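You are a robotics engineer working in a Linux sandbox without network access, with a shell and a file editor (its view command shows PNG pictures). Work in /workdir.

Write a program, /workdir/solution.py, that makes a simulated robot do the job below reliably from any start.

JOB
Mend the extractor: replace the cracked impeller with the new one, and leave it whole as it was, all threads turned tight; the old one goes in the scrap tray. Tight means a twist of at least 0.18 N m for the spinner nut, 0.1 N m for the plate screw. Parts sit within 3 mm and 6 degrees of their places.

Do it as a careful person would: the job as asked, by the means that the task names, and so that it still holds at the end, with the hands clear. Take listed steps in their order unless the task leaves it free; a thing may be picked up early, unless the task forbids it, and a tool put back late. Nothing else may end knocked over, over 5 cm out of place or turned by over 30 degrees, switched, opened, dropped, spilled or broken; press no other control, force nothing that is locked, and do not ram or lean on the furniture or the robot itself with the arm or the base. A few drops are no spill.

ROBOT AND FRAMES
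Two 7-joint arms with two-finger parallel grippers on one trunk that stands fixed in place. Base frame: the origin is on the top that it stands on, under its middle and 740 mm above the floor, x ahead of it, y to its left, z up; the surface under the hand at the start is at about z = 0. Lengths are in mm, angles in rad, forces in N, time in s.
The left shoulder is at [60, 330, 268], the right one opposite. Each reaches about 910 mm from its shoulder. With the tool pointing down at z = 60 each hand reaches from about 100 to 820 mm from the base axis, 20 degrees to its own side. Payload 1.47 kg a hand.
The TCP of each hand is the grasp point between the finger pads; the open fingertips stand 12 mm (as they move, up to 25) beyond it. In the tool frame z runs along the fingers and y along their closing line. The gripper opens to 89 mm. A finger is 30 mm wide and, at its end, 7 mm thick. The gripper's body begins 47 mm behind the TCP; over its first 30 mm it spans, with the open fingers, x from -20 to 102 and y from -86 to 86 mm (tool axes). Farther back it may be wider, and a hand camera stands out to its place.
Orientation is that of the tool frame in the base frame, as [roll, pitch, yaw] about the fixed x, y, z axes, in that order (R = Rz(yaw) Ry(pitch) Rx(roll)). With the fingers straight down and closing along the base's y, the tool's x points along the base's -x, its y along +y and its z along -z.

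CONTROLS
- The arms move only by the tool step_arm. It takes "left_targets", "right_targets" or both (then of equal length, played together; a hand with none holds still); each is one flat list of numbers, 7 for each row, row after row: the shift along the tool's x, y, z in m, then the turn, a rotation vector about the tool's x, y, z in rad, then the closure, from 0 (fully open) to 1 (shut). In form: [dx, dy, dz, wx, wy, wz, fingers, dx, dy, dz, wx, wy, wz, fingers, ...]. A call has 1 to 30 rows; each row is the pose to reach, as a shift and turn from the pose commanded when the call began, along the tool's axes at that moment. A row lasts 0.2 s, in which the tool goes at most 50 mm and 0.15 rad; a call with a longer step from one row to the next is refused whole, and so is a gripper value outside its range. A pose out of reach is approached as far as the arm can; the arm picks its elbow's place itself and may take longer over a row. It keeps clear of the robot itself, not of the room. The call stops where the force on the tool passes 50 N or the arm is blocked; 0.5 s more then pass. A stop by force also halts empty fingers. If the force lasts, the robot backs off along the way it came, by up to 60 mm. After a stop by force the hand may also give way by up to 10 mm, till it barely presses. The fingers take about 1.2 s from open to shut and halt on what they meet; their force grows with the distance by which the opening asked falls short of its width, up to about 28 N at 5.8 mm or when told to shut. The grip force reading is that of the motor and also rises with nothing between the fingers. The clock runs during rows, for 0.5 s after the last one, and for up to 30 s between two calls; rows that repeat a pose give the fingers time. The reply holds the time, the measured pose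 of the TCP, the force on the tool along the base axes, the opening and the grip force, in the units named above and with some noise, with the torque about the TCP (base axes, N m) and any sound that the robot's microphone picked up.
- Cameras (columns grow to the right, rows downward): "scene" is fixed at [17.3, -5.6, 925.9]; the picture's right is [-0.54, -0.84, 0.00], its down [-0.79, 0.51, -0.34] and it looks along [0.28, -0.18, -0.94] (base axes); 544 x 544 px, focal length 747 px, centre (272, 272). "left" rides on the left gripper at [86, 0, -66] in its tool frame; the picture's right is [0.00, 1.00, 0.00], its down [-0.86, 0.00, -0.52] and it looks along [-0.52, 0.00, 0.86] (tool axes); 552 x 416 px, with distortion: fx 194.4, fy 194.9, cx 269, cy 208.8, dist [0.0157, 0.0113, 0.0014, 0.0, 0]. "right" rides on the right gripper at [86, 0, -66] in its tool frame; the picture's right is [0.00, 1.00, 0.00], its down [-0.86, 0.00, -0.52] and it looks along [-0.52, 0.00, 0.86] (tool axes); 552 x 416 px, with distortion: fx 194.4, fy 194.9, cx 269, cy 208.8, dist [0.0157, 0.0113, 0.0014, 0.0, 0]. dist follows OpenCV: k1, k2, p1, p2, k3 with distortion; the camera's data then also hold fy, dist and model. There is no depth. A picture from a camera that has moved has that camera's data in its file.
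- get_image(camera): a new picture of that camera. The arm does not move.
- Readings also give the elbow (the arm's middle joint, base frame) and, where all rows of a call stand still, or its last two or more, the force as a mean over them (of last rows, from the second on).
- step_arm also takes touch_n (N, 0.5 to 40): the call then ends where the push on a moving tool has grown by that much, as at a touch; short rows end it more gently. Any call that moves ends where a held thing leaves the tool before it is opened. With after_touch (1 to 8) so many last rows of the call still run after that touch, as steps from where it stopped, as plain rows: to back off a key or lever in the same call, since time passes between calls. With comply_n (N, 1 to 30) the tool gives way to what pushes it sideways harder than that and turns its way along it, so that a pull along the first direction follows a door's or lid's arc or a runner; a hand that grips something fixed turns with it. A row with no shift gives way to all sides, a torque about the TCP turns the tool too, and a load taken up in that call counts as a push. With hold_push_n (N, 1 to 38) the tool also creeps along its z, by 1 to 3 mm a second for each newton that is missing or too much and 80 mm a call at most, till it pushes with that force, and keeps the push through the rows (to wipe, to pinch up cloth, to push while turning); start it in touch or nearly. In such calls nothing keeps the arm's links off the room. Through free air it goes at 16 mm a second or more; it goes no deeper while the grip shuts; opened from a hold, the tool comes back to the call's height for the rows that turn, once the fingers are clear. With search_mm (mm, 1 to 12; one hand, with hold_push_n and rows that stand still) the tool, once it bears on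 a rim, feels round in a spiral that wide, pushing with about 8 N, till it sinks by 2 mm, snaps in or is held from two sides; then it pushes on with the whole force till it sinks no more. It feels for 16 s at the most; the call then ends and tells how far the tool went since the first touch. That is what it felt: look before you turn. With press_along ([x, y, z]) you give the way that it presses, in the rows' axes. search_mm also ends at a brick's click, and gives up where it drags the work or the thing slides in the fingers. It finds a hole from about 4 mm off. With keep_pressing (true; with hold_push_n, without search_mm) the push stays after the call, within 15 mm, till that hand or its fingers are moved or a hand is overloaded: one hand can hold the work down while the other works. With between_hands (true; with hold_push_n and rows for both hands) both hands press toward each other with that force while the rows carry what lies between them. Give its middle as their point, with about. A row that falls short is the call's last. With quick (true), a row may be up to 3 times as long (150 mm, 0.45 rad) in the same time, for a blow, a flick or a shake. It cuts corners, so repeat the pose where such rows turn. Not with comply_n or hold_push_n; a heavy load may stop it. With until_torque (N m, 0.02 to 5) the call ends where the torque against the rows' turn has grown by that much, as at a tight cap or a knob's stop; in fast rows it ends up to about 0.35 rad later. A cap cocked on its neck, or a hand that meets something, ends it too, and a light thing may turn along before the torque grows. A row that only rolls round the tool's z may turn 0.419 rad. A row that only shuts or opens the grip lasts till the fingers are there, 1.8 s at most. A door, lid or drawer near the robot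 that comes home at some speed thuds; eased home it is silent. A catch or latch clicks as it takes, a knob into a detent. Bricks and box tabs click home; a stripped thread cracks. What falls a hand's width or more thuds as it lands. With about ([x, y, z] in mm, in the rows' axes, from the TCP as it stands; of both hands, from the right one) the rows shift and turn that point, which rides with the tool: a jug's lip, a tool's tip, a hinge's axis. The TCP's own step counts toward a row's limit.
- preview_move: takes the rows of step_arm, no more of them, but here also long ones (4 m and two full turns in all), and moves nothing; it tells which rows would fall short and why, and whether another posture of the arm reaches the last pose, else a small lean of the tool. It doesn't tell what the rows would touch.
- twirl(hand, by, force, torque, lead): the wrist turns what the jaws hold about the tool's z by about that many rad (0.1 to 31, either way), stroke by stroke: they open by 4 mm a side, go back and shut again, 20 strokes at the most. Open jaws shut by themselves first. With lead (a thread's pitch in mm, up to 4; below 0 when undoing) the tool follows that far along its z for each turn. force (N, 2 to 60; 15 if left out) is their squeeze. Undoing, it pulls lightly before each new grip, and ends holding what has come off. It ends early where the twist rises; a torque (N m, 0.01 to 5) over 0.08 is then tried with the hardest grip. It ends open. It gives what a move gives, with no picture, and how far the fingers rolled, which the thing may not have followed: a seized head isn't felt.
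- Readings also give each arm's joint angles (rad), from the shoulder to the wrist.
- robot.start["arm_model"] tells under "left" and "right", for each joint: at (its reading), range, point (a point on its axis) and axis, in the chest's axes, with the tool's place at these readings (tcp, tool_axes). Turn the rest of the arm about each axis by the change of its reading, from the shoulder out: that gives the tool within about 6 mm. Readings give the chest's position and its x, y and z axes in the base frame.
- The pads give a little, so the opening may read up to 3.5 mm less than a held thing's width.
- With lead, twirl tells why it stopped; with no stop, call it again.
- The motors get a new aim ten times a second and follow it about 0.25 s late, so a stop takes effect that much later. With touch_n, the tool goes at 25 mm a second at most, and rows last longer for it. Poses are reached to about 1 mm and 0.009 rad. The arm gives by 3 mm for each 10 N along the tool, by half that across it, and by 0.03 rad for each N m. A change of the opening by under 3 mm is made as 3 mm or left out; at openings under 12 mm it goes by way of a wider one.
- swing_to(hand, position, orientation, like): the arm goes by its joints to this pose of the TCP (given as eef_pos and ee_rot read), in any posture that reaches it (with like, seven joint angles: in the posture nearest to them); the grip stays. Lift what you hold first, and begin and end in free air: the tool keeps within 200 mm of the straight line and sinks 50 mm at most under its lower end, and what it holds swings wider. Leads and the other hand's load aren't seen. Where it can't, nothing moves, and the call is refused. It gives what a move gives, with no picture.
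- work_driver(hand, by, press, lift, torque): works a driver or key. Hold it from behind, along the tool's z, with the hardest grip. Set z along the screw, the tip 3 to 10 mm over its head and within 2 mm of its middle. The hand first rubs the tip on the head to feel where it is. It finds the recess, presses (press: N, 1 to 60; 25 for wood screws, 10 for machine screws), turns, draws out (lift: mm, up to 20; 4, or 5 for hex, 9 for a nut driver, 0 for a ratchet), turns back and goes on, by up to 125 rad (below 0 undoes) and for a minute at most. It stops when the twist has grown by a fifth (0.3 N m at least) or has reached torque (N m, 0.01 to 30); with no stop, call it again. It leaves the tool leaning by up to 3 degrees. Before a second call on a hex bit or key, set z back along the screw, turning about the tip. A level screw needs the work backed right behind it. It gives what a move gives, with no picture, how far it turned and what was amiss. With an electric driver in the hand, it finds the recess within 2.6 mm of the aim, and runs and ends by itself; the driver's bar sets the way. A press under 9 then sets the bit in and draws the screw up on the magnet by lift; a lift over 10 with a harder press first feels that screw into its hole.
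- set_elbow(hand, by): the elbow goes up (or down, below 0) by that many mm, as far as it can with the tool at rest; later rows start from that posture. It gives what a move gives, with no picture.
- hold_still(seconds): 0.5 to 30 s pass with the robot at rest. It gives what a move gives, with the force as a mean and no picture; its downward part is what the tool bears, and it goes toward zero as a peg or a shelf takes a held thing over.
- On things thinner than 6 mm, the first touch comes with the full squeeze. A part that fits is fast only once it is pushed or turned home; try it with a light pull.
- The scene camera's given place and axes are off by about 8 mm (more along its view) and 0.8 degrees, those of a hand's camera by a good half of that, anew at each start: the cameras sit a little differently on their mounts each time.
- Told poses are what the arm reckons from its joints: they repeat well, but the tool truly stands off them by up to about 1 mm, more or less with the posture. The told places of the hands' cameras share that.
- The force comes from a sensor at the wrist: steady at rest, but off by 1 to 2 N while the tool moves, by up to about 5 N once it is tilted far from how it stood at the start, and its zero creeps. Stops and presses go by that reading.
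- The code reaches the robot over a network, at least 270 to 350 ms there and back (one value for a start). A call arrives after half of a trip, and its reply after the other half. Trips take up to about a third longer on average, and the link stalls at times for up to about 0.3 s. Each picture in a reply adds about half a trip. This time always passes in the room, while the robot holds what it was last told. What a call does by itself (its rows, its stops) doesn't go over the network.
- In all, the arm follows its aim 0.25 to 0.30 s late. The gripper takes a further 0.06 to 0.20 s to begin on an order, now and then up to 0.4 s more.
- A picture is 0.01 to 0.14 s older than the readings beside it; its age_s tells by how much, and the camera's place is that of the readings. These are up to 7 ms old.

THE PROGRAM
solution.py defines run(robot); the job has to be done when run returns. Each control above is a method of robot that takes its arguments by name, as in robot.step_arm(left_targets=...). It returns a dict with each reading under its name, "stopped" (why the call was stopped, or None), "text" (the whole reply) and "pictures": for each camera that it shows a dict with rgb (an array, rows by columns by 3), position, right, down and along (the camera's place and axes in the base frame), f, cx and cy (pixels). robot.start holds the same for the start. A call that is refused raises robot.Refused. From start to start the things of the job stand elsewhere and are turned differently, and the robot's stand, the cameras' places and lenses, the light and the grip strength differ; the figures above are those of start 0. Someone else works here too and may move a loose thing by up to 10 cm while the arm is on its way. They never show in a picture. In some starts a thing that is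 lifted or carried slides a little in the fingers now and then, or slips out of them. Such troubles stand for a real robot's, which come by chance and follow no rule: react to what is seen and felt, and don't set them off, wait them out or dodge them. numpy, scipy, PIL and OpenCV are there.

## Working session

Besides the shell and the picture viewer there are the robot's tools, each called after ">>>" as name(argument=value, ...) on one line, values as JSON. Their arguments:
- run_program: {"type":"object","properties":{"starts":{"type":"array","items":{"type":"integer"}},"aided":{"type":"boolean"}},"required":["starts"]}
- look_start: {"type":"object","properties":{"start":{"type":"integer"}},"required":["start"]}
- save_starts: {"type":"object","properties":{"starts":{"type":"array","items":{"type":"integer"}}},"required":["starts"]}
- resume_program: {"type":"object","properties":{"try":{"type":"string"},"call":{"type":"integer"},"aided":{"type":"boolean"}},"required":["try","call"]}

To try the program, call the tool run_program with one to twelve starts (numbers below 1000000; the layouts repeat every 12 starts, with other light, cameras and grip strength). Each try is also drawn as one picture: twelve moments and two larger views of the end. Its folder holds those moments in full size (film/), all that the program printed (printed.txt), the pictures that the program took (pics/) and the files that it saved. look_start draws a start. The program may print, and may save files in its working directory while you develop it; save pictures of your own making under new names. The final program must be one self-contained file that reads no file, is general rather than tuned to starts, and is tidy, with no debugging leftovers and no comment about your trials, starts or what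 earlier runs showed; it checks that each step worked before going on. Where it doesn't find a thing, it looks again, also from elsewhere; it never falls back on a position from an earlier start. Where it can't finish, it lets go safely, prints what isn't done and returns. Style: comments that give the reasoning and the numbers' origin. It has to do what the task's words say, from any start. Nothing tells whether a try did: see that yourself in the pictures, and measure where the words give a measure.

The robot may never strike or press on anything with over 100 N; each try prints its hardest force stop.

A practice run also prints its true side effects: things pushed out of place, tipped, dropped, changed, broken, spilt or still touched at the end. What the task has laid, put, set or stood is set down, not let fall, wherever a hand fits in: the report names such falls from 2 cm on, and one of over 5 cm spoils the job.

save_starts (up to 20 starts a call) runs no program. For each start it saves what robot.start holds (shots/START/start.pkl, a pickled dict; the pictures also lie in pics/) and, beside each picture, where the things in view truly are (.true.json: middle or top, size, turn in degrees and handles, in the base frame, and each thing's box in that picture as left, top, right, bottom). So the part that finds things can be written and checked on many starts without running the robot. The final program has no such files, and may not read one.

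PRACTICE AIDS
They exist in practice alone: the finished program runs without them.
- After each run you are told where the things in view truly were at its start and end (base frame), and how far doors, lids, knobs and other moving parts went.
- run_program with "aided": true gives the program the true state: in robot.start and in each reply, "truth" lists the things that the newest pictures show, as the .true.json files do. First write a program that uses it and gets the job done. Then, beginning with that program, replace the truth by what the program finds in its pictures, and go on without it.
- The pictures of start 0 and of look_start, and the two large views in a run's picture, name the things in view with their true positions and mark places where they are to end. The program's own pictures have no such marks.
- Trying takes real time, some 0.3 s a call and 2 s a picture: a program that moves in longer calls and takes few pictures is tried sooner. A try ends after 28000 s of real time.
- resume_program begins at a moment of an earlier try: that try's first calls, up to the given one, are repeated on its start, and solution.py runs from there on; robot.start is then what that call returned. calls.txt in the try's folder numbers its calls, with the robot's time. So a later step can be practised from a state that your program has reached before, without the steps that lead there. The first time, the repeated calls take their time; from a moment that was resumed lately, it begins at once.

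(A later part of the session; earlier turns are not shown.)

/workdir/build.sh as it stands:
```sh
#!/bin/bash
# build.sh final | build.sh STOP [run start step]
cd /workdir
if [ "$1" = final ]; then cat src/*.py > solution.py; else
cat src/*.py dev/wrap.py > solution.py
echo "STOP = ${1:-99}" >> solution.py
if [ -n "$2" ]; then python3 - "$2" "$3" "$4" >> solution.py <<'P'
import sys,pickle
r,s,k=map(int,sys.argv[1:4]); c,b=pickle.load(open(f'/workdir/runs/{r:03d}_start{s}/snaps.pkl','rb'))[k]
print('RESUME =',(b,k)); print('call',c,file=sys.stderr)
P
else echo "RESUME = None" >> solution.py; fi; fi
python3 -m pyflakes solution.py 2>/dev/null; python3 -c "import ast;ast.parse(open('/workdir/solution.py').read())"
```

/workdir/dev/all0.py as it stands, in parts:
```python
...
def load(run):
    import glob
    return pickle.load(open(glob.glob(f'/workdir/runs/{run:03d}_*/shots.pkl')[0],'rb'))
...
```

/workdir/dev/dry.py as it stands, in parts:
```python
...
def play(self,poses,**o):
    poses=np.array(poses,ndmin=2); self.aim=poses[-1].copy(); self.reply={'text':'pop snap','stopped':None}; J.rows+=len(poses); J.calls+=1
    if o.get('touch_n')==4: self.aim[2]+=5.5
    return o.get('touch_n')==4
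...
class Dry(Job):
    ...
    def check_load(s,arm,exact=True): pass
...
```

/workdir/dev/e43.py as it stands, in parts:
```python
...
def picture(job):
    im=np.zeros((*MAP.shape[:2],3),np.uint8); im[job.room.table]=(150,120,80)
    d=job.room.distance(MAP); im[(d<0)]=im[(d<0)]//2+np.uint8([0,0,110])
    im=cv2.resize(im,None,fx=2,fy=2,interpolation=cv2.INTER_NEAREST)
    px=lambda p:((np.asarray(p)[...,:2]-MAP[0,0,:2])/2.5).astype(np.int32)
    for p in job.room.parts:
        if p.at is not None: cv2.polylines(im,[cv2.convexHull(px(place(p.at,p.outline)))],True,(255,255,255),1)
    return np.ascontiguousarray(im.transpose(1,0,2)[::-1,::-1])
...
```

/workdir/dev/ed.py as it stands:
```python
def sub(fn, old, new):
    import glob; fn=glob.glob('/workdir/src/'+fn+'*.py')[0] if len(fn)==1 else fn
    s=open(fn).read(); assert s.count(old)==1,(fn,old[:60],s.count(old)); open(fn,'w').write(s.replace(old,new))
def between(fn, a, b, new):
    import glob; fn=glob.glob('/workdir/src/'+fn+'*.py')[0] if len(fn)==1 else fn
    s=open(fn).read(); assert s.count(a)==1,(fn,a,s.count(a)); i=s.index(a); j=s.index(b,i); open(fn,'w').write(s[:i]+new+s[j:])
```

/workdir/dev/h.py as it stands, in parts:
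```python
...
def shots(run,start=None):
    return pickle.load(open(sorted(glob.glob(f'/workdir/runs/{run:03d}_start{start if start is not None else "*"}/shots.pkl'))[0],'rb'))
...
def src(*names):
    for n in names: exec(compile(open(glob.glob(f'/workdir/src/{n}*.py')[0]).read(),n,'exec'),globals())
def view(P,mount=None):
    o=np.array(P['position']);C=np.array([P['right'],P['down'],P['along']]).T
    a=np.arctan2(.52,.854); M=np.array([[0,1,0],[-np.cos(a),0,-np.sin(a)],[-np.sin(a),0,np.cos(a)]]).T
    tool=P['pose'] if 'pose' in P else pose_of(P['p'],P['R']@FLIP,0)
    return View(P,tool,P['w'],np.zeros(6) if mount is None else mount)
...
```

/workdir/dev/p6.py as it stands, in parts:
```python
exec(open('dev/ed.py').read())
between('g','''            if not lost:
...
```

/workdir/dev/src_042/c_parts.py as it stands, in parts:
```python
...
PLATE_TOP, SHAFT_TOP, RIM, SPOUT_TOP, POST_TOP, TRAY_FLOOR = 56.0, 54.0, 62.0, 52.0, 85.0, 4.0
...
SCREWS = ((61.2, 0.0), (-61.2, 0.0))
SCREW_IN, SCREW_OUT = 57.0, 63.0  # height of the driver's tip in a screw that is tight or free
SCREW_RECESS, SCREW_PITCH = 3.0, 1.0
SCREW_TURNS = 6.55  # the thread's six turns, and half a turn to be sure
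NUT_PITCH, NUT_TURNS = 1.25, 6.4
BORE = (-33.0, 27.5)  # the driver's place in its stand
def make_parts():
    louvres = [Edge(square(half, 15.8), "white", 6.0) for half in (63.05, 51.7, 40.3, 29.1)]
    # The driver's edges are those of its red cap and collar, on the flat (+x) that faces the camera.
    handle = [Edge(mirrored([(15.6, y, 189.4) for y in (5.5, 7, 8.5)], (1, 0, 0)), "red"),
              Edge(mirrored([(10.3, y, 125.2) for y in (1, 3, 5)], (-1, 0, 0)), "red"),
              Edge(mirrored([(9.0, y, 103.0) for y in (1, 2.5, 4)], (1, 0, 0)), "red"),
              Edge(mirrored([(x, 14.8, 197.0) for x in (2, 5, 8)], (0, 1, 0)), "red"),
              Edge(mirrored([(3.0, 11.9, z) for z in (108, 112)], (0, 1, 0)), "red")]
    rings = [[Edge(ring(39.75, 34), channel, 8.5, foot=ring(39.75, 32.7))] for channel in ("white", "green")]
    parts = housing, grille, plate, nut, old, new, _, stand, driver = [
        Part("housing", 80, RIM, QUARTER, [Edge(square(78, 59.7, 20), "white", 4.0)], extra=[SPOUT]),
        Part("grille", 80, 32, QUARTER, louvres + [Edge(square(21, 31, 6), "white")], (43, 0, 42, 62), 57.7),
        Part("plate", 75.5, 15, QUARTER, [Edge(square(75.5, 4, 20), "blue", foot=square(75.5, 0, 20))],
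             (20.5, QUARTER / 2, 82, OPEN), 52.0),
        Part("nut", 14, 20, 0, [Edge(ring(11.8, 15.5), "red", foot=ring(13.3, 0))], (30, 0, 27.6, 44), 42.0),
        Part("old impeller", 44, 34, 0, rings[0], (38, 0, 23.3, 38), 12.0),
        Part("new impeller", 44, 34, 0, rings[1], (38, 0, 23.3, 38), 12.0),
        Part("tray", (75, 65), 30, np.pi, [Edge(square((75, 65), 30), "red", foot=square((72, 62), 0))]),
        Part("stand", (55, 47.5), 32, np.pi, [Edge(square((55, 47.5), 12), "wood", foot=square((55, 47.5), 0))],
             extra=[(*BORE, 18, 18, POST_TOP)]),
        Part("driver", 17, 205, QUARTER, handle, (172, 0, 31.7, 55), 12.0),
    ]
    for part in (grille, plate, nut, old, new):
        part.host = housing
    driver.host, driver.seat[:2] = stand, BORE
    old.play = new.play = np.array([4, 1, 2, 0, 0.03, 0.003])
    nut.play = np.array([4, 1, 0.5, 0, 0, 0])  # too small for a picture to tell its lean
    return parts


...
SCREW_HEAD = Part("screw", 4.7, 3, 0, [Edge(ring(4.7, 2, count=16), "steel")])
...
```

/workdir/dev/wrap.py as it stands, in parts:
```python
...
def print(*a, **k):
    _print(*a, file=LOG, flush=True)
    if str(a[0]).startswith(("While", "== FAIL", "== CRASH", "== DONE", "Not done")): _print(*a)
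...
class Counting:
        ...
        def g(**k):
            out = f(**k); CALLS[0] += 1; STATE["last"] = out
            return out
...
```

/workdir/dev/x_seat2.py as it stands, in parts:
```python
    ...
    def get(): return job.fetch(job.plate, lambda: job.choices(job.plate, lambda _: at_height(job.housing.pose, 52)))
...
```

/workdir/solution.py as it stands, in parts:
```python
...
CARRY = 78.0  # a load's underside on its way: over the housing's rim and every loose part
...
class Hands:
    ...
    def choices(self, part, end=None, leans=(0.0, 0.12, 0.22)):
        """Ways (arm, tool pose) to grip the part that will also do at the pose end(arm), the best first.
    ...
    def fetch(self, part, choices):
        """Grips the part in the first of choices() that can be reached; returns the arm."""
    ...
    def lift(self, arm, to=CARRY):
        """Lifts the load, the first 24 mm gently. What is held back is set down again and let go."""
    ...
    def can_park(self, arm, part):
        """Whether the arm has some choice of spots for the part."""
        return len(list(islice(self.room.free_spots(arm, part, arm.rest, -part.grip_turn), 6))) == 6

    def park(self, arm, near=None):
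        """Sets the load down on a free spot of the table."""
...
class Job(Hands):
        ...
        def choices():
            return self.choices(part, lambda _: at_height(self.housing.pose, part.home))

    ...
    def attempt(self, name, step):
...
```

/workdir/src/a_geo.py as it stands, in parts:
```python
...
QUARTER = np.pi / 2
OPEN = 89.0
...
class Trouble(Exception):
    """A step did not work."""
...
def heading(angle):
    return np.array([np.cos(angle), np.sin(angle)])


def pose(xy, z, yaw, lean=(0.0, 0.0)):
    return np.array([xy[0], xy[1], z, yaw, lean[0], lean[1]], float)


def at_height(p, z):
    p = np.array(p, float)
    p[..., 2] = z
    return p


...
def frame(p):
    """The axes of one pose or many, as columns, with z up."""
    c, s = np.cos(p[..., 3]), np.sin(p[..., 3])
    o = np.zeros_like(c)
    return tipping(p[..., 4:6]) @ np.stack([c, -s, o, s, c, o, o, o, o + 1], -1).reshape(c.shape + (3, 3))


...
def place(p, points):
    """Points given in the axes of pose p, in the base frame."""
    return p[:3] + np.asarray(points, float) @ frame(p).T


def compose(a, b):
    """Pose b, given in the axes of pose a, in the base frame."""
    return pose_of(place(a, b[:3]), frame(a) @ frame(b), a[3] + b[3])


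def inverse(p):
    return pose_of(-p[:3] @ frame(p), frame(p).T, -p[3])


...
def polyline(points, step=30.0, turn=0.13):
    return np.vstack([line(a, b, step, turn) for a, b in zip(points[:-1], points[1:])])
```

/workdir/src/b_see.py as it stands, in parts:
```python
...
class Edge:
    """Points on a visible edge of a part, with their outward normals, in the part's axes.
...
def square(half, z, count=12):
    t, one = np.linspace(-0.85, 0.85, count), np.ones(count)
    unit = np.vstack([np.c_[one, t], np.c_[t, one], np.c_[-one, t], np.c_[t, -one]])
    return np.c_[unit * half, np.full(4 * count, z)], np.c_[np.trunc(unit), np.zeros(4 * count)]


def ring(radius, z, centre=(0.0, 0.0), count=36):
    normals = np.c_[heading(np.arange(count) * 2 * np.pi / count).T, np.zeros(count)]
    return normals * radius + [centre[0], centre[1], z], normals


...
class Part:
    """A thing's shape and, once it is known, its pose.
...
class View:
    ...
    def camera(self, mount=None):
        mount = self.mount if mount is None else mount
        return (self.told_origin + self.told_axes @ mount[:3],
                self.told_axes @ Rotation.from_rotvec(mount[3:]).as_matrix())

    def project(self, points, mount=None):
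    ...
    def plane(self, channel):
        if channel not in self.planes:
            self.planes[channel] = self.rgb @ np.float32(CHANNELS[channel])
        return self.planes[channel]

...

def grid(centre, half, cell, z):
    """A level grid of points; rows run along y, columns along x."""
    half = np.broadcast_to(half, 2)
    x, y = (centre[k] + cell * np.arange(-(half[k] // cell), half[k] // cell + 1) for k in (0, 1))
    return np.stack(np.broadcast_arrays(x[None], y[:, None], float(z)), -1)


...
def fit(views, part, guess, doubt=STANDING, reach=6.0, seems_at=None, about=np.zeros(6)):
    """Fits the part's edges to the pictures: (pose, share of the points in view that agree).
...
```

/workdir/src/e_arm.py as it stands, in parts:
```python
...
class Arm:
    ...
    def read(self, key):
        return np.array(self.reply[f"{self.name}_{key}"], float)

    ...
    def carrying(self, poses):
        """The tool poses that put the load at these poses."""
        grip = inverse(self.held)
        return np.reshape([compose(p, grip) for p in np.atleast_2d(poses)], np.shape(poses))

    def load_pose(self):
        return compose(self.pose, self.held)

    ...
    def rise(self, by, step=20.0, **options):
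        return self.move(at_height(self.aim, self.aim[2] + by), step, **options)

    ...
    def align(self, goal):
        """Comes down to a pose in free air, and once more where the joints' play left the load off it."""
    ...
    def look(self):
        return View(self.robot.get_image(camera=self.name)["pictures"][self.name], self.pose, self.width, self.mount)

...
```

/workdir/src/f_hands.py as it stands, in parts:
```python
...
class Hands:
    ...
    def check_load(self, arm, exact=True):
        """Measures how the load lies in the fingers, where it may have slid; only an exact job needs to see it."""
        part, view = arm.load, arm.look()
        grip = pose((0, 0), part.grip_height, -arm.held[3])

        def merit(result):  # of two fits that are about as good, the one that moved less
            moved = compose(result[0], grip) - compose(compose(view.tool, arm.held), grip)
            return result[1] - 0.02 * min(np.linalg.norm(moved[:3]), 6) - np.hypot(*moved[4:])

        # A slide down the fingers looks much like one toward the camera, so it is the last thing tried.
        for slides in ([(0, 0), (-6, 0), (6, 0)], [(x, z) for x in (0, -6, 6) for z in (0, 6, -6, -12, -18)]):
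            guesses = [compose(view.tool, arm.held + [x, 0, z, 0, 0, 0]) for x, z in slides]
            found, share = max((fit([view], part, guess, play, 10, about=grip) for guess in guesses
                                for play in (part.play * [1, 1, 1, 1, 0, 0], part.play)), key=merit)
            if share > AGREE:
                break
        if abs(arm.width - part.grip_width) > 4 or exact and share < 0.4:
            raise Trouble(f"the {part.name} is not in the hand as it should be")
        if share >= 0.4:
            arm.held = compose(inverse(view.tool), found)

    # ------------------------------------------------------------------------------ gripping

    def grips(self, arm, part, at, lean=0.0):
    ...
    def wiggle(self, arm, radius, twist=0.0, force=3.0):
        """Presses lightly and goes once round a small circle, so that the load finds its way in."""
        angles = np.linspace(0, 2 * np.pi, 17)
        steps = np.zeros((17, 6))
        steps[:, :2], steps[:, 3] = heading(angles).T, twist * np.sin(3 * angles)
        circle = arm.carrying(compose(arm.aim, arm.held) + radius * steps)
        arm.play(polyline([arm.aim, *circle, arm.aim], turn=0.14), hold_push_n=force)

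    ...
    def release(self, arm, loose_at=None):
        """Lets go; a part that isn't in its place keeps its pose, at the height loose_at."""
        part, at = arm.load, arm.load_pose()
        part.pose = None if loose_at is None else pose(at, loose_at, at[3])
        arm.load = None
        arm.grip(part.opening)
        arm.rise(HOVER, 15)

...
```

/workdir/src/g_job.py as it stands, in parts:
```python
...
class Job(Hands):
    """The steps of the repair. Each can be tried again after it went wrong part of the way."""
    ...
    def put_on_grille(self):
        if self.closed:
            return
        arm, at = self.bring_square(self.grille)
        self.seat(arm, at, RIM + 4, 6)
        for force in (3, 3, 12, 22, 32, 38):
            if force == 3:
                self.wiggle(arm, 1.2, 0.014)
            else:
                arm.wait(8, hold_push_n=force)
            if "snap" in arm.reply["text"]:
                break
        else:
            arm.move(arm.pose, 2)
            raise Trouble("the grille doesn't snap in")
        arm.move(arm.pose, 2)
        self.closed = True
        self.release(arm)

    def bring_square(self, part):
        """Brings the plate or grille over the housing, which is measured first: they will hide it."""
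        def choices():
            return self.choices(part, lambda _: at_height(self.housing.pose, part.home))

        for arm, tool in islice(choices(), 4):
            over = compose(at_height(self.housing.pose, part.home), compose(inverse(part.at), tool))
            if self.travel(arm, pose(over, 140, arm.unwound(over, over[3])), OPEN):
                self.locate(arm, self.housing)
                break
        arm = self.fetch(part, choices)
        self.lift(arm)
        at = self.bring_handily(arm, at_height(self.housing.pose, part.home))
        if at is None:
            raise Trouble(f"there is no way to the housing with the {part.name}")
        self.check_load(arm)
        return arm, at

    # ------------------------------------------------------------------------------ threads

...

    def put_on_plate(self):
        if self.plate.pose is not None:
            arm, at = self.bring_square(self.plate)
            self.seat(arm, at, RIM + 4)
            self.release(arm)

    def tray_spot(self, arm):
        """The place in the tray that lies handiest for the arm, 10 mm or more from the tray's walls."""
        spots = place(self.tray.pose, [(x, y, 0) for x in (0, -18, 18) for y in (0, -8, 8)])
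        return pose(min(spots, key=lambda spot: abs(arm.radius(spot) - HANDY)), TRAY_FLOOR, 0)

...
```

View /workdir/dev/v1.png

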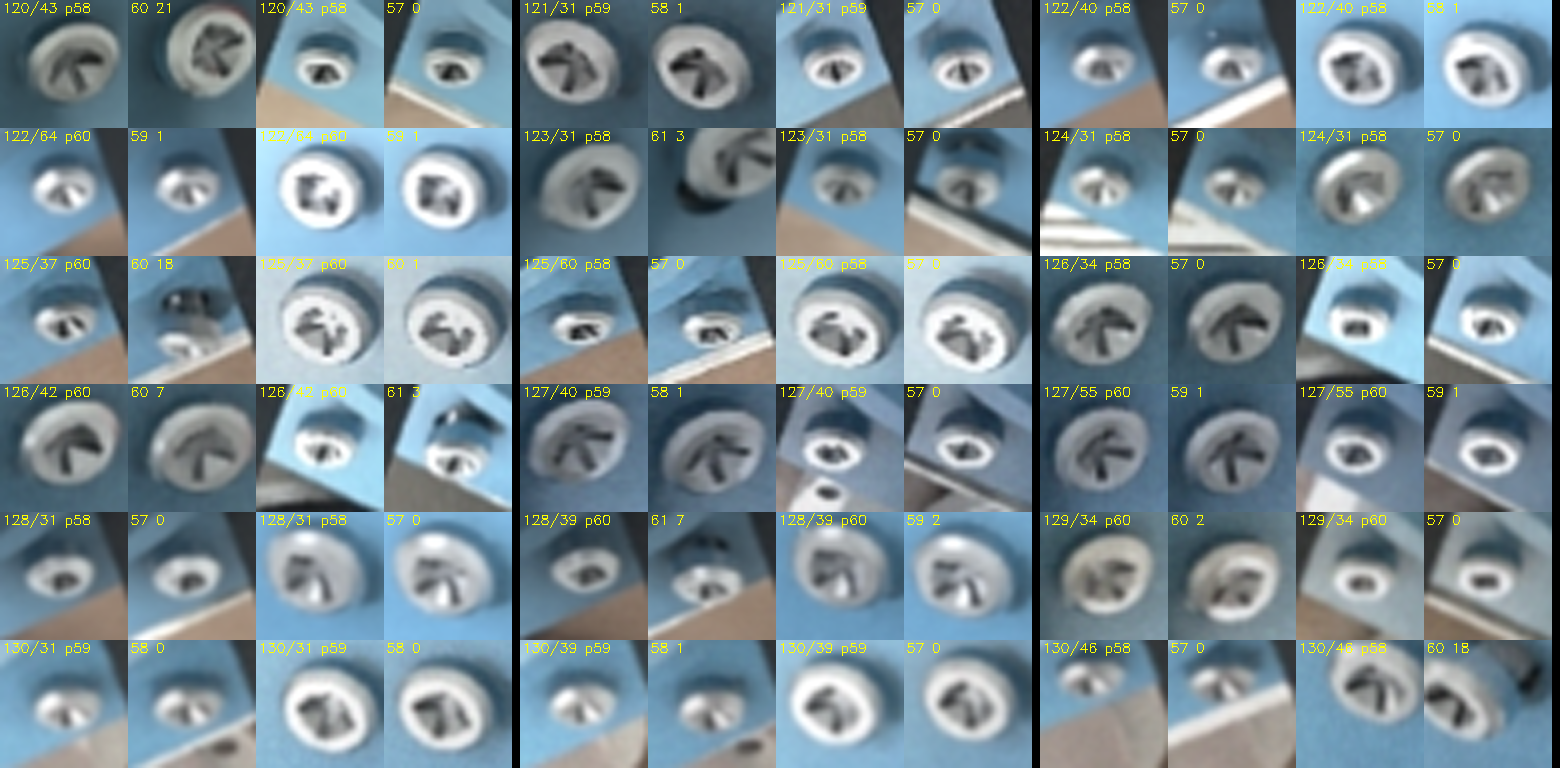

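```bash
cd /workdir; cat > dev/e74.py <<'E'
exec(open('dev/h.py').read()); src('a','b','c')
parts=make_parts(); plate=parts[2]
D=pickle.load(open('dev/pecks.pkl','rb'))
def moved(a,b,point,radius):
    uv=a.project(point); size=int(2*np.linalg.norm(a.project(point+[0,0,0])-a.project(point+radius*a.camera()[1][:,0])))+1
    return uv,size
rows=[]
for d in D:
    P,R=d['P'],d['R']; v,r=view(P,P['mount']),view(R,R['mount']); held=P['held']; ab=pose((0,0),20.5,-held[3])
    pr,s1=fit([r],plate,compose(R['pose'],held),plate.play,4,about=ab); pv,s2=fit([v],plate,compose(P['pose'],held),plate.play,4,about=ab)
    out=[]
    for sc in SCREWS:
        h=np.array([*sc,7.]); u0=r.project(place(pr,h)); u1=v.project(place(pv,h))
        n=int(np.ptp(r.project(place(pr,ring(4.7,7,sc)[0])),axis=0).max())+2
        T=cv2.getRectSubPix(r.plane('steel'),(n,n),tuple(map(float,u0)))
        W=cv2.getRectSubPix(v.plane('steel'),(n+16,n+16),tuple(map(float,u0)))
        T,W=(cv2.resize(x,None,fx=3,fy=3) for x in (T,W))
        M=cv2.matchTemplate(W,T,cv2.TM_CCOEFF_NORMED); _,sc_,_,loc=cv2.minMaxLoc(M); sh=(np.array(loc)-24)/3
        out.append((np.linalg.norm(r.camera()[0]-place(pr,h)),n,np.linalg.norm(sh),np.linalg.norm(sh-(u1-u0)),sc_))
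    o=np.argsort([x[0] for x in out])
    rows.append((d['pz'],"%d/%d plate %d t%d"%(d['s'],d['k'],d['pz'],d['pt'])+"".join(" | %s n%d raw %.1f comp %.1f ncc %.2f"%(d['tt'][i],*out[i][1:]) for i in o)))
for z,t in sorted(rows): print(t)
E
python3 dev/e74.py
```

```text
130/47 plate 55 t1 | (60, 23) n25 raw 10.2 comp 11.2 ncc 0.13 | (57, 0) n16 raw 7.2 comp 7.0 ncc 0.53
120/43 plate 58 t1 | (60, 21) n22 raw 4.3 comp 4.3 ncc 0.74 | (57, 0) n15 raw 0.3 comp 0.4 ncc 0.98
122/40 plate 58 t1 | (58, 1) n21 raw 0.7 comp 0.8 ncc 0.98 | (57, 0) n15 raw 0.0 comp 1.5 ncc 0.94
123/31 plate 58 t3 | (61, 3) n24 raw 8.8 comp 7.6 ncc 0.72 | (57, 0) n16 raw 0.9 comp 2.8 ncc 0.77
124/31 plate 58 t1 | (57, 0) n21 raw 0.7 comp 0.7 ncc 0.97 | (57, 0) n14 raw 1.4 comp 1.5 ncc 0.98
125/60 plate 58 t1 | (57, 0) n23 raw 1.0 comp 1.8 ncc 0.98 | (57, 0) n15 raw 0.5 comp 0.4 ncc 0.93
126/34 plate 58 t0 | (57, 0) n23 raw 1.5 comp 1.4 ncc 0.98 | (57, 0) n16 raw 1.1 comp 1.0 ncc 0.97
128/31 plate 58 t0 | (57, 0) n23 raw 0.7 comp 0.8 ncc 0.97 | (57, 0) n16 raw 0.3 comp 0.3 ncc 0.99
130/46 plate 58 t1 | (60, 18) n25 raw 11.3 comp 12.5 ncc 0.17 | (57, 0) n16 raw 6.8 comp 6.7 ncc 0.50
121/31 plate 59 t1 | (58, 1) n23 raw 1.5 comp 1.6 ncc 0.98 | (57, 0) n16 raw 0.5 comp 0.9 ncc 0.97
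127/40 plate 59 t1 | (58, 1) n24 raw 3.3 comp 2.5 ncc 0.92 | (57, 0) n16 raw 1.5 comp 1.3 ncc 0.96
130/31 plate 59 t0 | (58, 0) n23 raw 3.0 comp 4.0 ncc 0.99 | (58, 0) n16 raw 2.0 comp 2.2 ncc 0.99
130/39 plate 59 t1 | (57, 0) n23 raw 1.7 comp 0.8 ncc 0.99 | (58, 1) n16 raw 1.4 comp 0.3 ncc 0.98
131/56 plate 59 t2 | (61, 2) n22 raw 0.7 comp 2.1 ncc 0.96 | (57, 0) n15 raw 1.4 comp 1.7 ncc 0.81
122/64 plate 60 t1 | (59, 1) n20 raw 1.7 comp 0.7 ncc 0.97 | (59, 1) n15 raw 1.1 comp 0.7 ncc 0.98
125/37 plate 60 t1 | (60, 1) n22 raw 0.7 comp 0.4 ncc 0.97 | (60, 18) n15 raw 6.1 comp 6.9 ncc 0.74
126/42 plate 60 t1 | (60, 7) n23 raw 1.2 comp 0.2 ncc 0.93 | (61, 3) n16 raw 2.8 comp 3.8 ncc 0.92
127/55 plate 60 t1 | (59, 1) n22 raw 1.1 comp 0.6 ncc 0.93 | (59, 1) n16 raw 1.4 comp 1.6 ncc 0.98
128/39 plate 60 t2 | (59, 2) n24 raw 3.1 comp 2.3 ncc 0.97 | (61, 7) n16 raw 4.3 comp 5.3 ncc 0.87
129/34 plate 60 t2 | (60, 2) n21 raw 2.0 comp 1.5 ncc 0.96 | (57, 0) n15 raw 1.2 comp 1.5 ncc 0.97
120/42 plate 61 t0 | (60, 0) n22 raw 0.0 comp 0.1 ncc 0.99 | (60, 0) n15 raw 0.0 comp 0.0 ncc 1.00
122/39 plate 61 t0 | (60, 0) n21 raw 0.0 comp 0.4 ncc 0.99 | (60, 0) n15 raw 0.0 comp 0.0 ncc 1.00
122/56 plate 61 t0 | (60, 0) n21 raw 0.3 comp 0.7 ncc 0.99 | (60, 0) n15 raw 0.0 comp 0.3 ncc 0.99
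122/72 plate 61 t0 | (60, 0) n21 raw 0.0 comp 0.5 ncc 0.99 | (60, 0) n15 raw 0.0 comp 0.1 ncc 0.99
123/30 plate 61 t0 | (59, 0) n24 raw 0.3 comp 0.4 ncc 0.98 | (60, 0) n16 raw 0.3 comp 0.3 ncc 0.98
124/47 plate 61 t1 | (60, 1) n20 raw 2.2 comp 2.4 ncc 0.97 | (61, 3) n15 raw 2.5 comp 3.2 ncc 0.97
125/36 plate 61 t0 | (60, 0) n22 raw 0.0 comp 0.1 ncc 1.00 | (60, 0) n15 raw 0.0 comp 0.1 ncc 1.00
125/52 plate 61 t0 | (60, 0) n23 raw 0.0 comp 0.4 ncc 0.98 | (60, 0) n15 raw 0.0 comp 0.3 ncc 0.98
129/42 plate 61 t0 | (60, 0) n20 raw 0.3 comp 0.8 ncc 0.96 | (60, 0) n16 raw 0.3 comp 0.3 ncc 0.99
131/40 plate 61 t1 | (61, 3) n22 raw 4.0 comp 4.0 ncc 0.91 | (61, 5) n15 raw 4.8 comp 5.8 ncc 0.89
131/48 plate 61 t0 | (60, 0) n21 raw 0.5 comp 0.4 ncc 0.97 | (60, 0) n15 raw 0.5 comp 0.3 ncc 0.99
131/55 plate 61 t1 | (63, 1) n22 raw 0.7 comp 0.7 ncc 0.98 | (60, 1) n15 raw 0.7 comp 0.9 ncc 0.98
121/30 plate 62 t0 | (61, 0) n23 raw 0.0 comp 0.1 ncc 1.00 | (60, 0) n16 raw 0.0 comp 0.2 ncc 1.00
122/47 plate 62 t0 | (61, 3) n20 raw 2.4 comp 2.2 ncc 0.93 | (61, 0) n15 raw 0.0 comp 0.1 ncc 1.00
122/48 plate 62 t0 | (61, 8) n20 raw 5.8 comp 5.5 ncc 0.91 | (61, 0) n15 raw 0.0 comp 0.1 ncc 0.99
122/55 plate 62 t0 | (60, 0) n21 raw 0.0 comp 0.3 ncc 1.00 | (61, 0) n15 raw 0.0 comp 0.1 ncc 1.00
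122/63 plate 62 t0 | (61, 0) n20 raw 0.5 comp 0.5 ncc 0.98 | (61, 0) n15 raw 0.0 comp 0.4 ncc 0.99
122/71 plate 62 t0 | (60, 0) n21 raw 0.0 comp 0.5 ncc 1.00 | (60, 0) n15 raw 0.0 comp 0.2 ncc 1.00
124/30 plate 62 t0 | (60, 0) n21 raw 0.0 comp 0.1 ncc 0.99 | (61, 0) n14 raw 0.0 comp 0.1 ncc 1.00
124/38 plate 62 t0 | (61, 2) n20 raw 1.1 comp 1.0 ncc 0.97 | (61, 2) n15 raw 1.1 comp 1.1 ncc 0.97
124/39 plate 62 t0 | (61, 0) n20 raw 1.5 comp 1.6 ncc 0.97 | (61, 3) n15 raw 2.1 comp 2.4 ncc 0.96
124/46 plate 62 t0 | (61, 0) n20 raw 0.0 comp 0.2 ncc 0.99 | (61, 1) n15 raw 0.5 comp 0.7 ncc 0.98
125/59 plate 62 t0 | (61, 0) n23 raw 0.0 comp 0.3 ncc 0.98 | (61, 0) n15 raw 0.0 comp 0.1 ncc 0.98
126/33 plate 62 t0 | (60, 0) n23 raw 0.0 comp 0.2 ncc 1.00 | (60, 0) n16 raw 0.0 comp 0.1 ncc 1.00
126/41 plate 62 t0 | (61, 0) n23 raw 0.3 comp 0.3 ncc 0.99 | (61, 1) n16 raw 0.3 comp 0.4 ncc 0.99
127/39 plate 62 t0 | (60, 0) n24 raw 0.0 comp 0.6 ncc 0.99 | (60, 0) n16 raw 0.0 comp 0.2 ncc 0.97
127/47 plate 62 t0 | (61, 2) n22 raw 0.9 comp 1.5 ncc 0.93 | (61, 0) n16 raw 0.0 comp 0.1 ncc 0.99
127/54 plate 62 t0 | (60, 0) n22 raw 0.0 comp 0.1 ncc 0.96 | (61, 0) n16 raw 0.0 comp 0.1 ncc 0.99
128/30 plate 62 t0 | (60, 0) n23 raw 0.0 comp 0.6 ncc 1.00 | (60, 0) n16 raw 0.0 comp 0.2 ncc 1.00
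128/38 plate 62 t0 | (61, 0) n24 raw 0.5 comp 0.6 ncc 0.97 | (61, 5) n16 raw 2.6 comp 2.7 ncc 0.94
129/33 plate 62 t0 | (61, 0) n21 raw 0.3 comp 0.3 ncc 0.98 | (61, 3) n15 raw 1.2 comp 0.9 ncc 0.99
129/41 plate 62 t0 | (61, 0) n20 raw 0.0 comp 0.4 ncc 0.97 | (61, 0) n16 raw 0.0 comp 0.1 ncc 0.99
130/30 plate 62 t0 | (61, 0) n23 raw 0.0 comp 0.3 ncc 1.00 | (61, 0) n16 raw 0.0 comp 0.1 ncc 0.97
130/38 plate 62 t0 | (60, 0) n23 raw 0.0 comp 0.3 ncc 1.00 | (61, 0) n16 raw 0.0 comp 0.1 ncc 0.97
131/39 plate 62 t0 | (61, 0) n22 raw 0.0 comp 0.1 ncc 0.99 | (61, 0) n15 raw 0.0 comp 0.1 ncc 0.99
131/47 plate 62 t0 | (61, 0) n21 raw 0.0 comp 0.3 ncc 0.98 | (61, 0) n15 raw 0.0 comp 0.1 ncc 0.99
```

```bash
cd /workdir; cat > dev/e75.py <<'E'
exec(open('dev/h.py').read()); src('a','b','c')
L=[]
for run,starts in ((39,range(72,84)),(42,range(96,108)),(45,range(120,132))):
    for s in starts:
        S=shots(run,s); first=True
        for k,P in enumerate(S):
            if P['load']=='plate' and 'check_load' in P['who'] and P['step'] in(3,8):
                if run==45 and not first: continue
                first=False; L.append((run,s,P))
print(len(L))
for half in (75.5,75,74.5,74):
    plate=Part("plate", 75.5, 15, QUARTER, [Edge(square(half, 4, 20), "blue", foot=square(half, 0, 20))],(20.5, QUARTER / 2, 82, OPEN), 52.0)
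    out={3:[],8:[]}
    for run,s,P in L:
        v=view(P,P['mount']); held=P['held']; ab=pose((0,0),20.5,-held[3])
        p,sh=fit([v],plate,compose(P['pose'],held),plate.play*[1,1,1,1,0,0],6,about=ab)
        h=compose(inverse(P['pose']),p)
        hs=[]
        for sc in SCREWS:
            h0=compose(p,pose(sc,5,0)); q,a=fit([v],SCREW_HEAD,h0,np.array([3,3,0,0,0,0]),5)
            hs.append((np.linalg.norm(h0[:3]-v.camera()[0]),a,(q-h0)[:3]@frame(P['pose'])))
        d,a,o=min(hs,key=lambda x:x[0])
        out[P['step']].append(np.r_[h[:3],np.degrees(h[3]-held[3]),sh,o[0] if a>.6 else np.nan])
    for st in (3,8): print(half,st,len(out[st]),np.nanmedian(out[st],0),np.nanstd(out[st],0))
E
python3 dev/e75.py
```

```text
49
75.5 3 34 [ -0.21  -0.1  -22.09   0.08   0.92   0.42] [1.12 0.71 0.58 0.22 0.1  0.87]
75.5 8 15 [ -0.72  -0.05 -22.21   0.08   0.92   0.92] [1.   0.58 0.3  0.2  0.01 0.83]
75 3 34 [  0.37  -0.09 -21.54   0.08   0.92   0.06] [1.12 0.71 0.57 0.22 0.1  0.8 ]
75 8 15 [ -0.13  -0.1  -21.69   0.08   0.92   0.61] [1.   0.58 0.3  0.2  0.01 0.78]
74.5 3 34 [  0.96  -0.09 -20.95   0.08   0.92  -0.22] [1.11 0.7  0.56 0.22 0.1  0.95]
74.5 8 15 [  0.46  -0.14 -21.11   0.07   0.92   0.31] [1.   0.58 0.31 0.2  0.01 0.76]
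74 3 34 [  1.5   -0.07 -20.41   0.07   0.92  -0.52] [1.   0.7  0.54 0.21 0.17 0.9 ]
74 8 15 [  1.06  -0.16 -20.51   0.08   0.92  -0.  ] [1.   0.59 0.32 0.2  0.01 0.75]
```

```bash
cd /workdir; cat dev/ed.py; cat > dev/p70.py <<'E'
exec(open('dev/ed.py').read())
sub('b','''def grid(centre, half, cell, z):''','''def drift(before, outline, now, expected):
    """How many pixels the steel that one picture shows within an outline lies off the expected one in another."""
    outline, expected = before.project(outline), now.project(expected)
    size = int(np.ptp(outline, axis=0).max()) + 2
    patch, window = (cv2.resize(cv2.getRectSubPix(view.plane("steel"), (side, side), pixels.mean(0)), None, fx=3, fy=3)
                     for view, pixels, side in ((before, outline, size), (now, expected, size + 16)))
    _, likeness, _, corner = cv2.minMaxLoc(cv2.matchTemplate(window, patch, cv2.TM_CCOEFF_NORMED))
    return np.hypot(*np.divide(corner, 3) - 8) if likeness > 0.6 else np.inf


def grid(centre, half, cell, z):''')
sub('c','[Edge(square(75.5, 4, 20), "blue", foot=square(75.5, 0, 20))]','[Edge(square(75.5, 2.7, 20), "blue", foot=square(75.5, 0, 20))]')
E
python3 dev/p70.py
cat > dev/e76.py <<'E'
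exec(open('dev/h.py').read()); src('a','b','c')
rows=[]
for s in range(120,132):
    S=shots(45,s); ref=None
    for k,P in enumerate(S):
        if P['load']!='plate' or P['step']!=3: continue
        v=view(P,P['mount']); g=compose(P['pose'],P['held'])
        if 'check_load' in P['who']:
            if g[2]>66: ref=v
            continue
        if ref is None or P['w']<86 or g[2]>53: continue
        held=P['held']+[0,0,1.3,0,0,0]; g=compose(P['pose'],held)
        tr=[t for t in P['truth'] if t['name']=='plate screw']; o=[]
        for sc in SCREWS:
            head=ring(4.7,7,sc)[0]
            t=min(tr,key=lambda t:np.linalg.norm(place(g,(*sc,0))[:2]-t['centre'][:2]))
            rows.append((t['tilt'],round(drift(ref,place(compose(ref.tool,held),head),v,place(g,head)+[0,0,max(58-g[2],0)]),1)))
print('upright',sorted(d for t,d in rows if t<3)); print('tilted',[r for r in rows if r[0]>=3])
E
python3 dev/e76.py | sed 's/np.float64//g'
```

```text
def sub(fn, old, new):
    import glob; fn=glob.glob('/workdir/src/'+fn+'*.py')[0] if len(fn)==1 else fn
    s=open(fn).read(); assert s.count(old)==1,(fn,old[:60],s.count(old)); open(fn,'w').write(s.replace(old,new))
def between(fn, a, b, new):
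    import glob; fn=glob.glob('/workdir/src/'+fn+'*.py')[0] if len(fn)==1 else fn
    s=open(fn).read(); assert s.count(a)==1,(fn,a,s.count(a)); i=s.index(a); j=s.index(b,i); open(fn,'w').write(s[:i]+new+s[j:])
upright [(0.3), (0.5), (0.5), (0.5), (0.7), (0.7), (0.7), (0.7), (0.7), (0.7), (0.7), (0.7), (1.0), (1.0), (1.0), (1.0), (1.1), (1.1), (1.1), (1.1), (1.1), (1.1), (1.1), (1.2), (1.3), (1.3), (1.3), (1.3), (1.4), (1.4), (1.4), (1.4), (1.5), (1.5), (1.5), (1.5), (1.5), (1.5), (1.5), (1.7), (1.7), (1.7), (1.7), (1.7), (1.7), (1.8), (1.9), (1.9), (1.9), (2.0), (2.0), (2.1), (2.1), (2.1), (2.2), (2.2), (2.3), (2.3), (2.4), (2.4), (2.4), (2.4), (2.4), (2.5), (2.5), (2.7), (2.7), (3.0), (3.0), (3.3), (3.4), (3.4), (4.7), (5.2), (8.0), inf, inf, inf, inf]
tilted [(37, inf), (30, inf), (35, inf), (69, (10.2)), (26, inf), (17, inf), (26, inf), (78, (3.7)), (27, inf), (34, inf), (30, inf), (41, inf), (34, (9.1))]
```

```bash
cd /workdir; cat > dev/p71.py <<'E'
exec(open('dev/ed.py').read())
sub('c','''SCREW_RECESS, SCREW_PITCH = 3.0, 1.0
''','''SCREW_RECESS, SCREW_PITCH = 3.0, 1.0
SCREWS_LAND = 58.0  # the plate's height at which the free screws that hang from it land on their threads
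''')
sub('f','''            arm.held = compose(inverse(view.tool), found)

''','''            arm.held = compose(inverse(view.tool), found)
        return view

''')
sub('f','''        """Measures how the load lies in the fingers, where it may have slid; only an exact job needs to see it."""
''','''        """Measures how the load lies in the fingers, where it may have slid, and returns the picture.

        Only an exact job needs to see it.
        """
''')
sub('g','''        arm, at = self.bring_square(self.grille)
''','''        arm, at = self.bring_square(self.grille)
        self.check_load(arm)
''')
sub('g','''        self.check_load(arm)
        return arm, at

''','''        return arm, at

''')
between('g','    def put_on_plate(self):','    def tray_spot','''    def dip_plate(self, arm):
        """Lowers the plate till the screws' tips are 3 mm inside their bosses; tells whether it got there.

        It goes by the mm, for a stop by touch would jerk it back. Where it bears on the rim, it is led
        along a spiral, by which the arm's spring sets it in by 2 mm and no further.
        """
        angles, spirals = np.linspace(0, 5 * np.pi, 28), [3.0, 2.2, 1.5]
        spiral = np.zeros((28, 6))
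        spiral[:, :2], spiral[:, 3] = heading(angles).T, 0.01 * np.sin(3 * angles)
        for _ in range(24):
            left = arm.load_pose()[2] - SCREWS_LAND - 1.2
            if left < 0.3:
                return True
            if arm.push < 2:
                arm.rise(-np.clip(left, 0.5, 1))
            elif spirals:
                radii = np.linspace(spirals.pop(), 0, 28)[:, None]
                arm.play(polyline([arm.aim, *arm.carrying(compose(arm.aim, arm.held) + radii * spiral)], turn=0.14))
            else:
                break
        return False

    def screws_stray(self, arm, hanging):
        """By how many pixels the screws' heads lie off where they belong, given a picture of them hanging free."""
        view, risen = arm.look(), [0, 0, max(SCREWS_LAND - arm.load_pose()[2], 0)]
        heads = [place(arm.held, ring(4.7, 7, screw)[0]) for screw in SCREWS]
        return max(drift(hanging, place(hanging.tool, head), view, place(view.tool, head) + risen) for head in heads)

    def put_on_plate(self):
        """A screw may land beside its hole, and would topple as the plate goes on down; its head shows that early."""
        if self.plate.pose is None:
            return
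        arm, at = self.bring_square(self.plate)
        for _ in range(12):
            hanging = self.check_load(arm)
            arm.align(arm.carrying(at_height(at, RIM + 2.5)))
            if self.dip_plate(arm):
                at = pose(arm.load_pose(), at[2], arm.load_pose()[3])  # the rim has centred it
                if self.screws_stray(arm, hanging) < 2.2:  # a screw that has missed is 3 pixels off or more
                    for radius in (0.3, 0.6, 1.0, 1.0):
                        if arm.load_pose()[2] > at[2] + 1.2:
                            self.wiggle(arm, radius, 0.01)
                    if arm.load_pose()[2] < at[2] + 2 and self.screws_stray(arm, hanging) < 4.5:
                        return self.release(arm)
            arm.rise(RIM + 6 - arm.load_pose()[2], 1, touch_n=20)  # a screw that has landed clings with 7 N
        raise Trouble("the plate and its screws don't go into their places")

''')
E
python3 dev/p71.py
cat > dev/x_seat3.py <<'E'

_stray = Job.screws_stray
def stray(self, arm, hanging):
    d = _stray(self, arm, hanging)
    print("X   stray %.1f z %.1f" % (d, arm.load_pose()[2]), [(int(t["centre"][2]), t["tilt"]) for t in TRUTH.get("plate screw", [])], [(t["centre"][2] - 7, t["tilt"]) for t in TRUTH.get("inlet plate", [])])
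    return d
Job.screws_stray = stray
E
echo ok
```

```text
ok
```

```bash
cd /workdir; cat >> dev/x_seat3.py <<'E'
def xplate(job):
    for k in range(3):
        print("X trial", k)
        job.attempt("x on", job.put_on_plate)
        def off():
            if job.plate.aside: return
            arms = [arm for arm in job.arms if job.can_park(arm, job.plate)]
            arm = job.fetch(job.plate, lambda: (way for way in job.choices(job.plate) if way[0] in arms))
            print("X   end", [(int(t["centre"][2]), t["tilt"]) for t in TRUTH.get("plate screw", [])], [(t["centre"][2] - 7, t["tilt"]) for t in TRUTH.get("inlet plate", [])])
            arm.rise(14, 1); job.lift(arm, CARRY + 8); job.park(arm)
        job.attempt("x off", off)
_take = Job.take_off_nut
def take(self):
    if not STATE.get("xdone"): STATE["xdone"] = 1; xplate(self)
    return _take(self)
Job.take_off_nut = take
E
./build.sh 99; cat dev/x_seat3.py >> solution.py; python3 -c "import solution"
```

```text
(no output)
```

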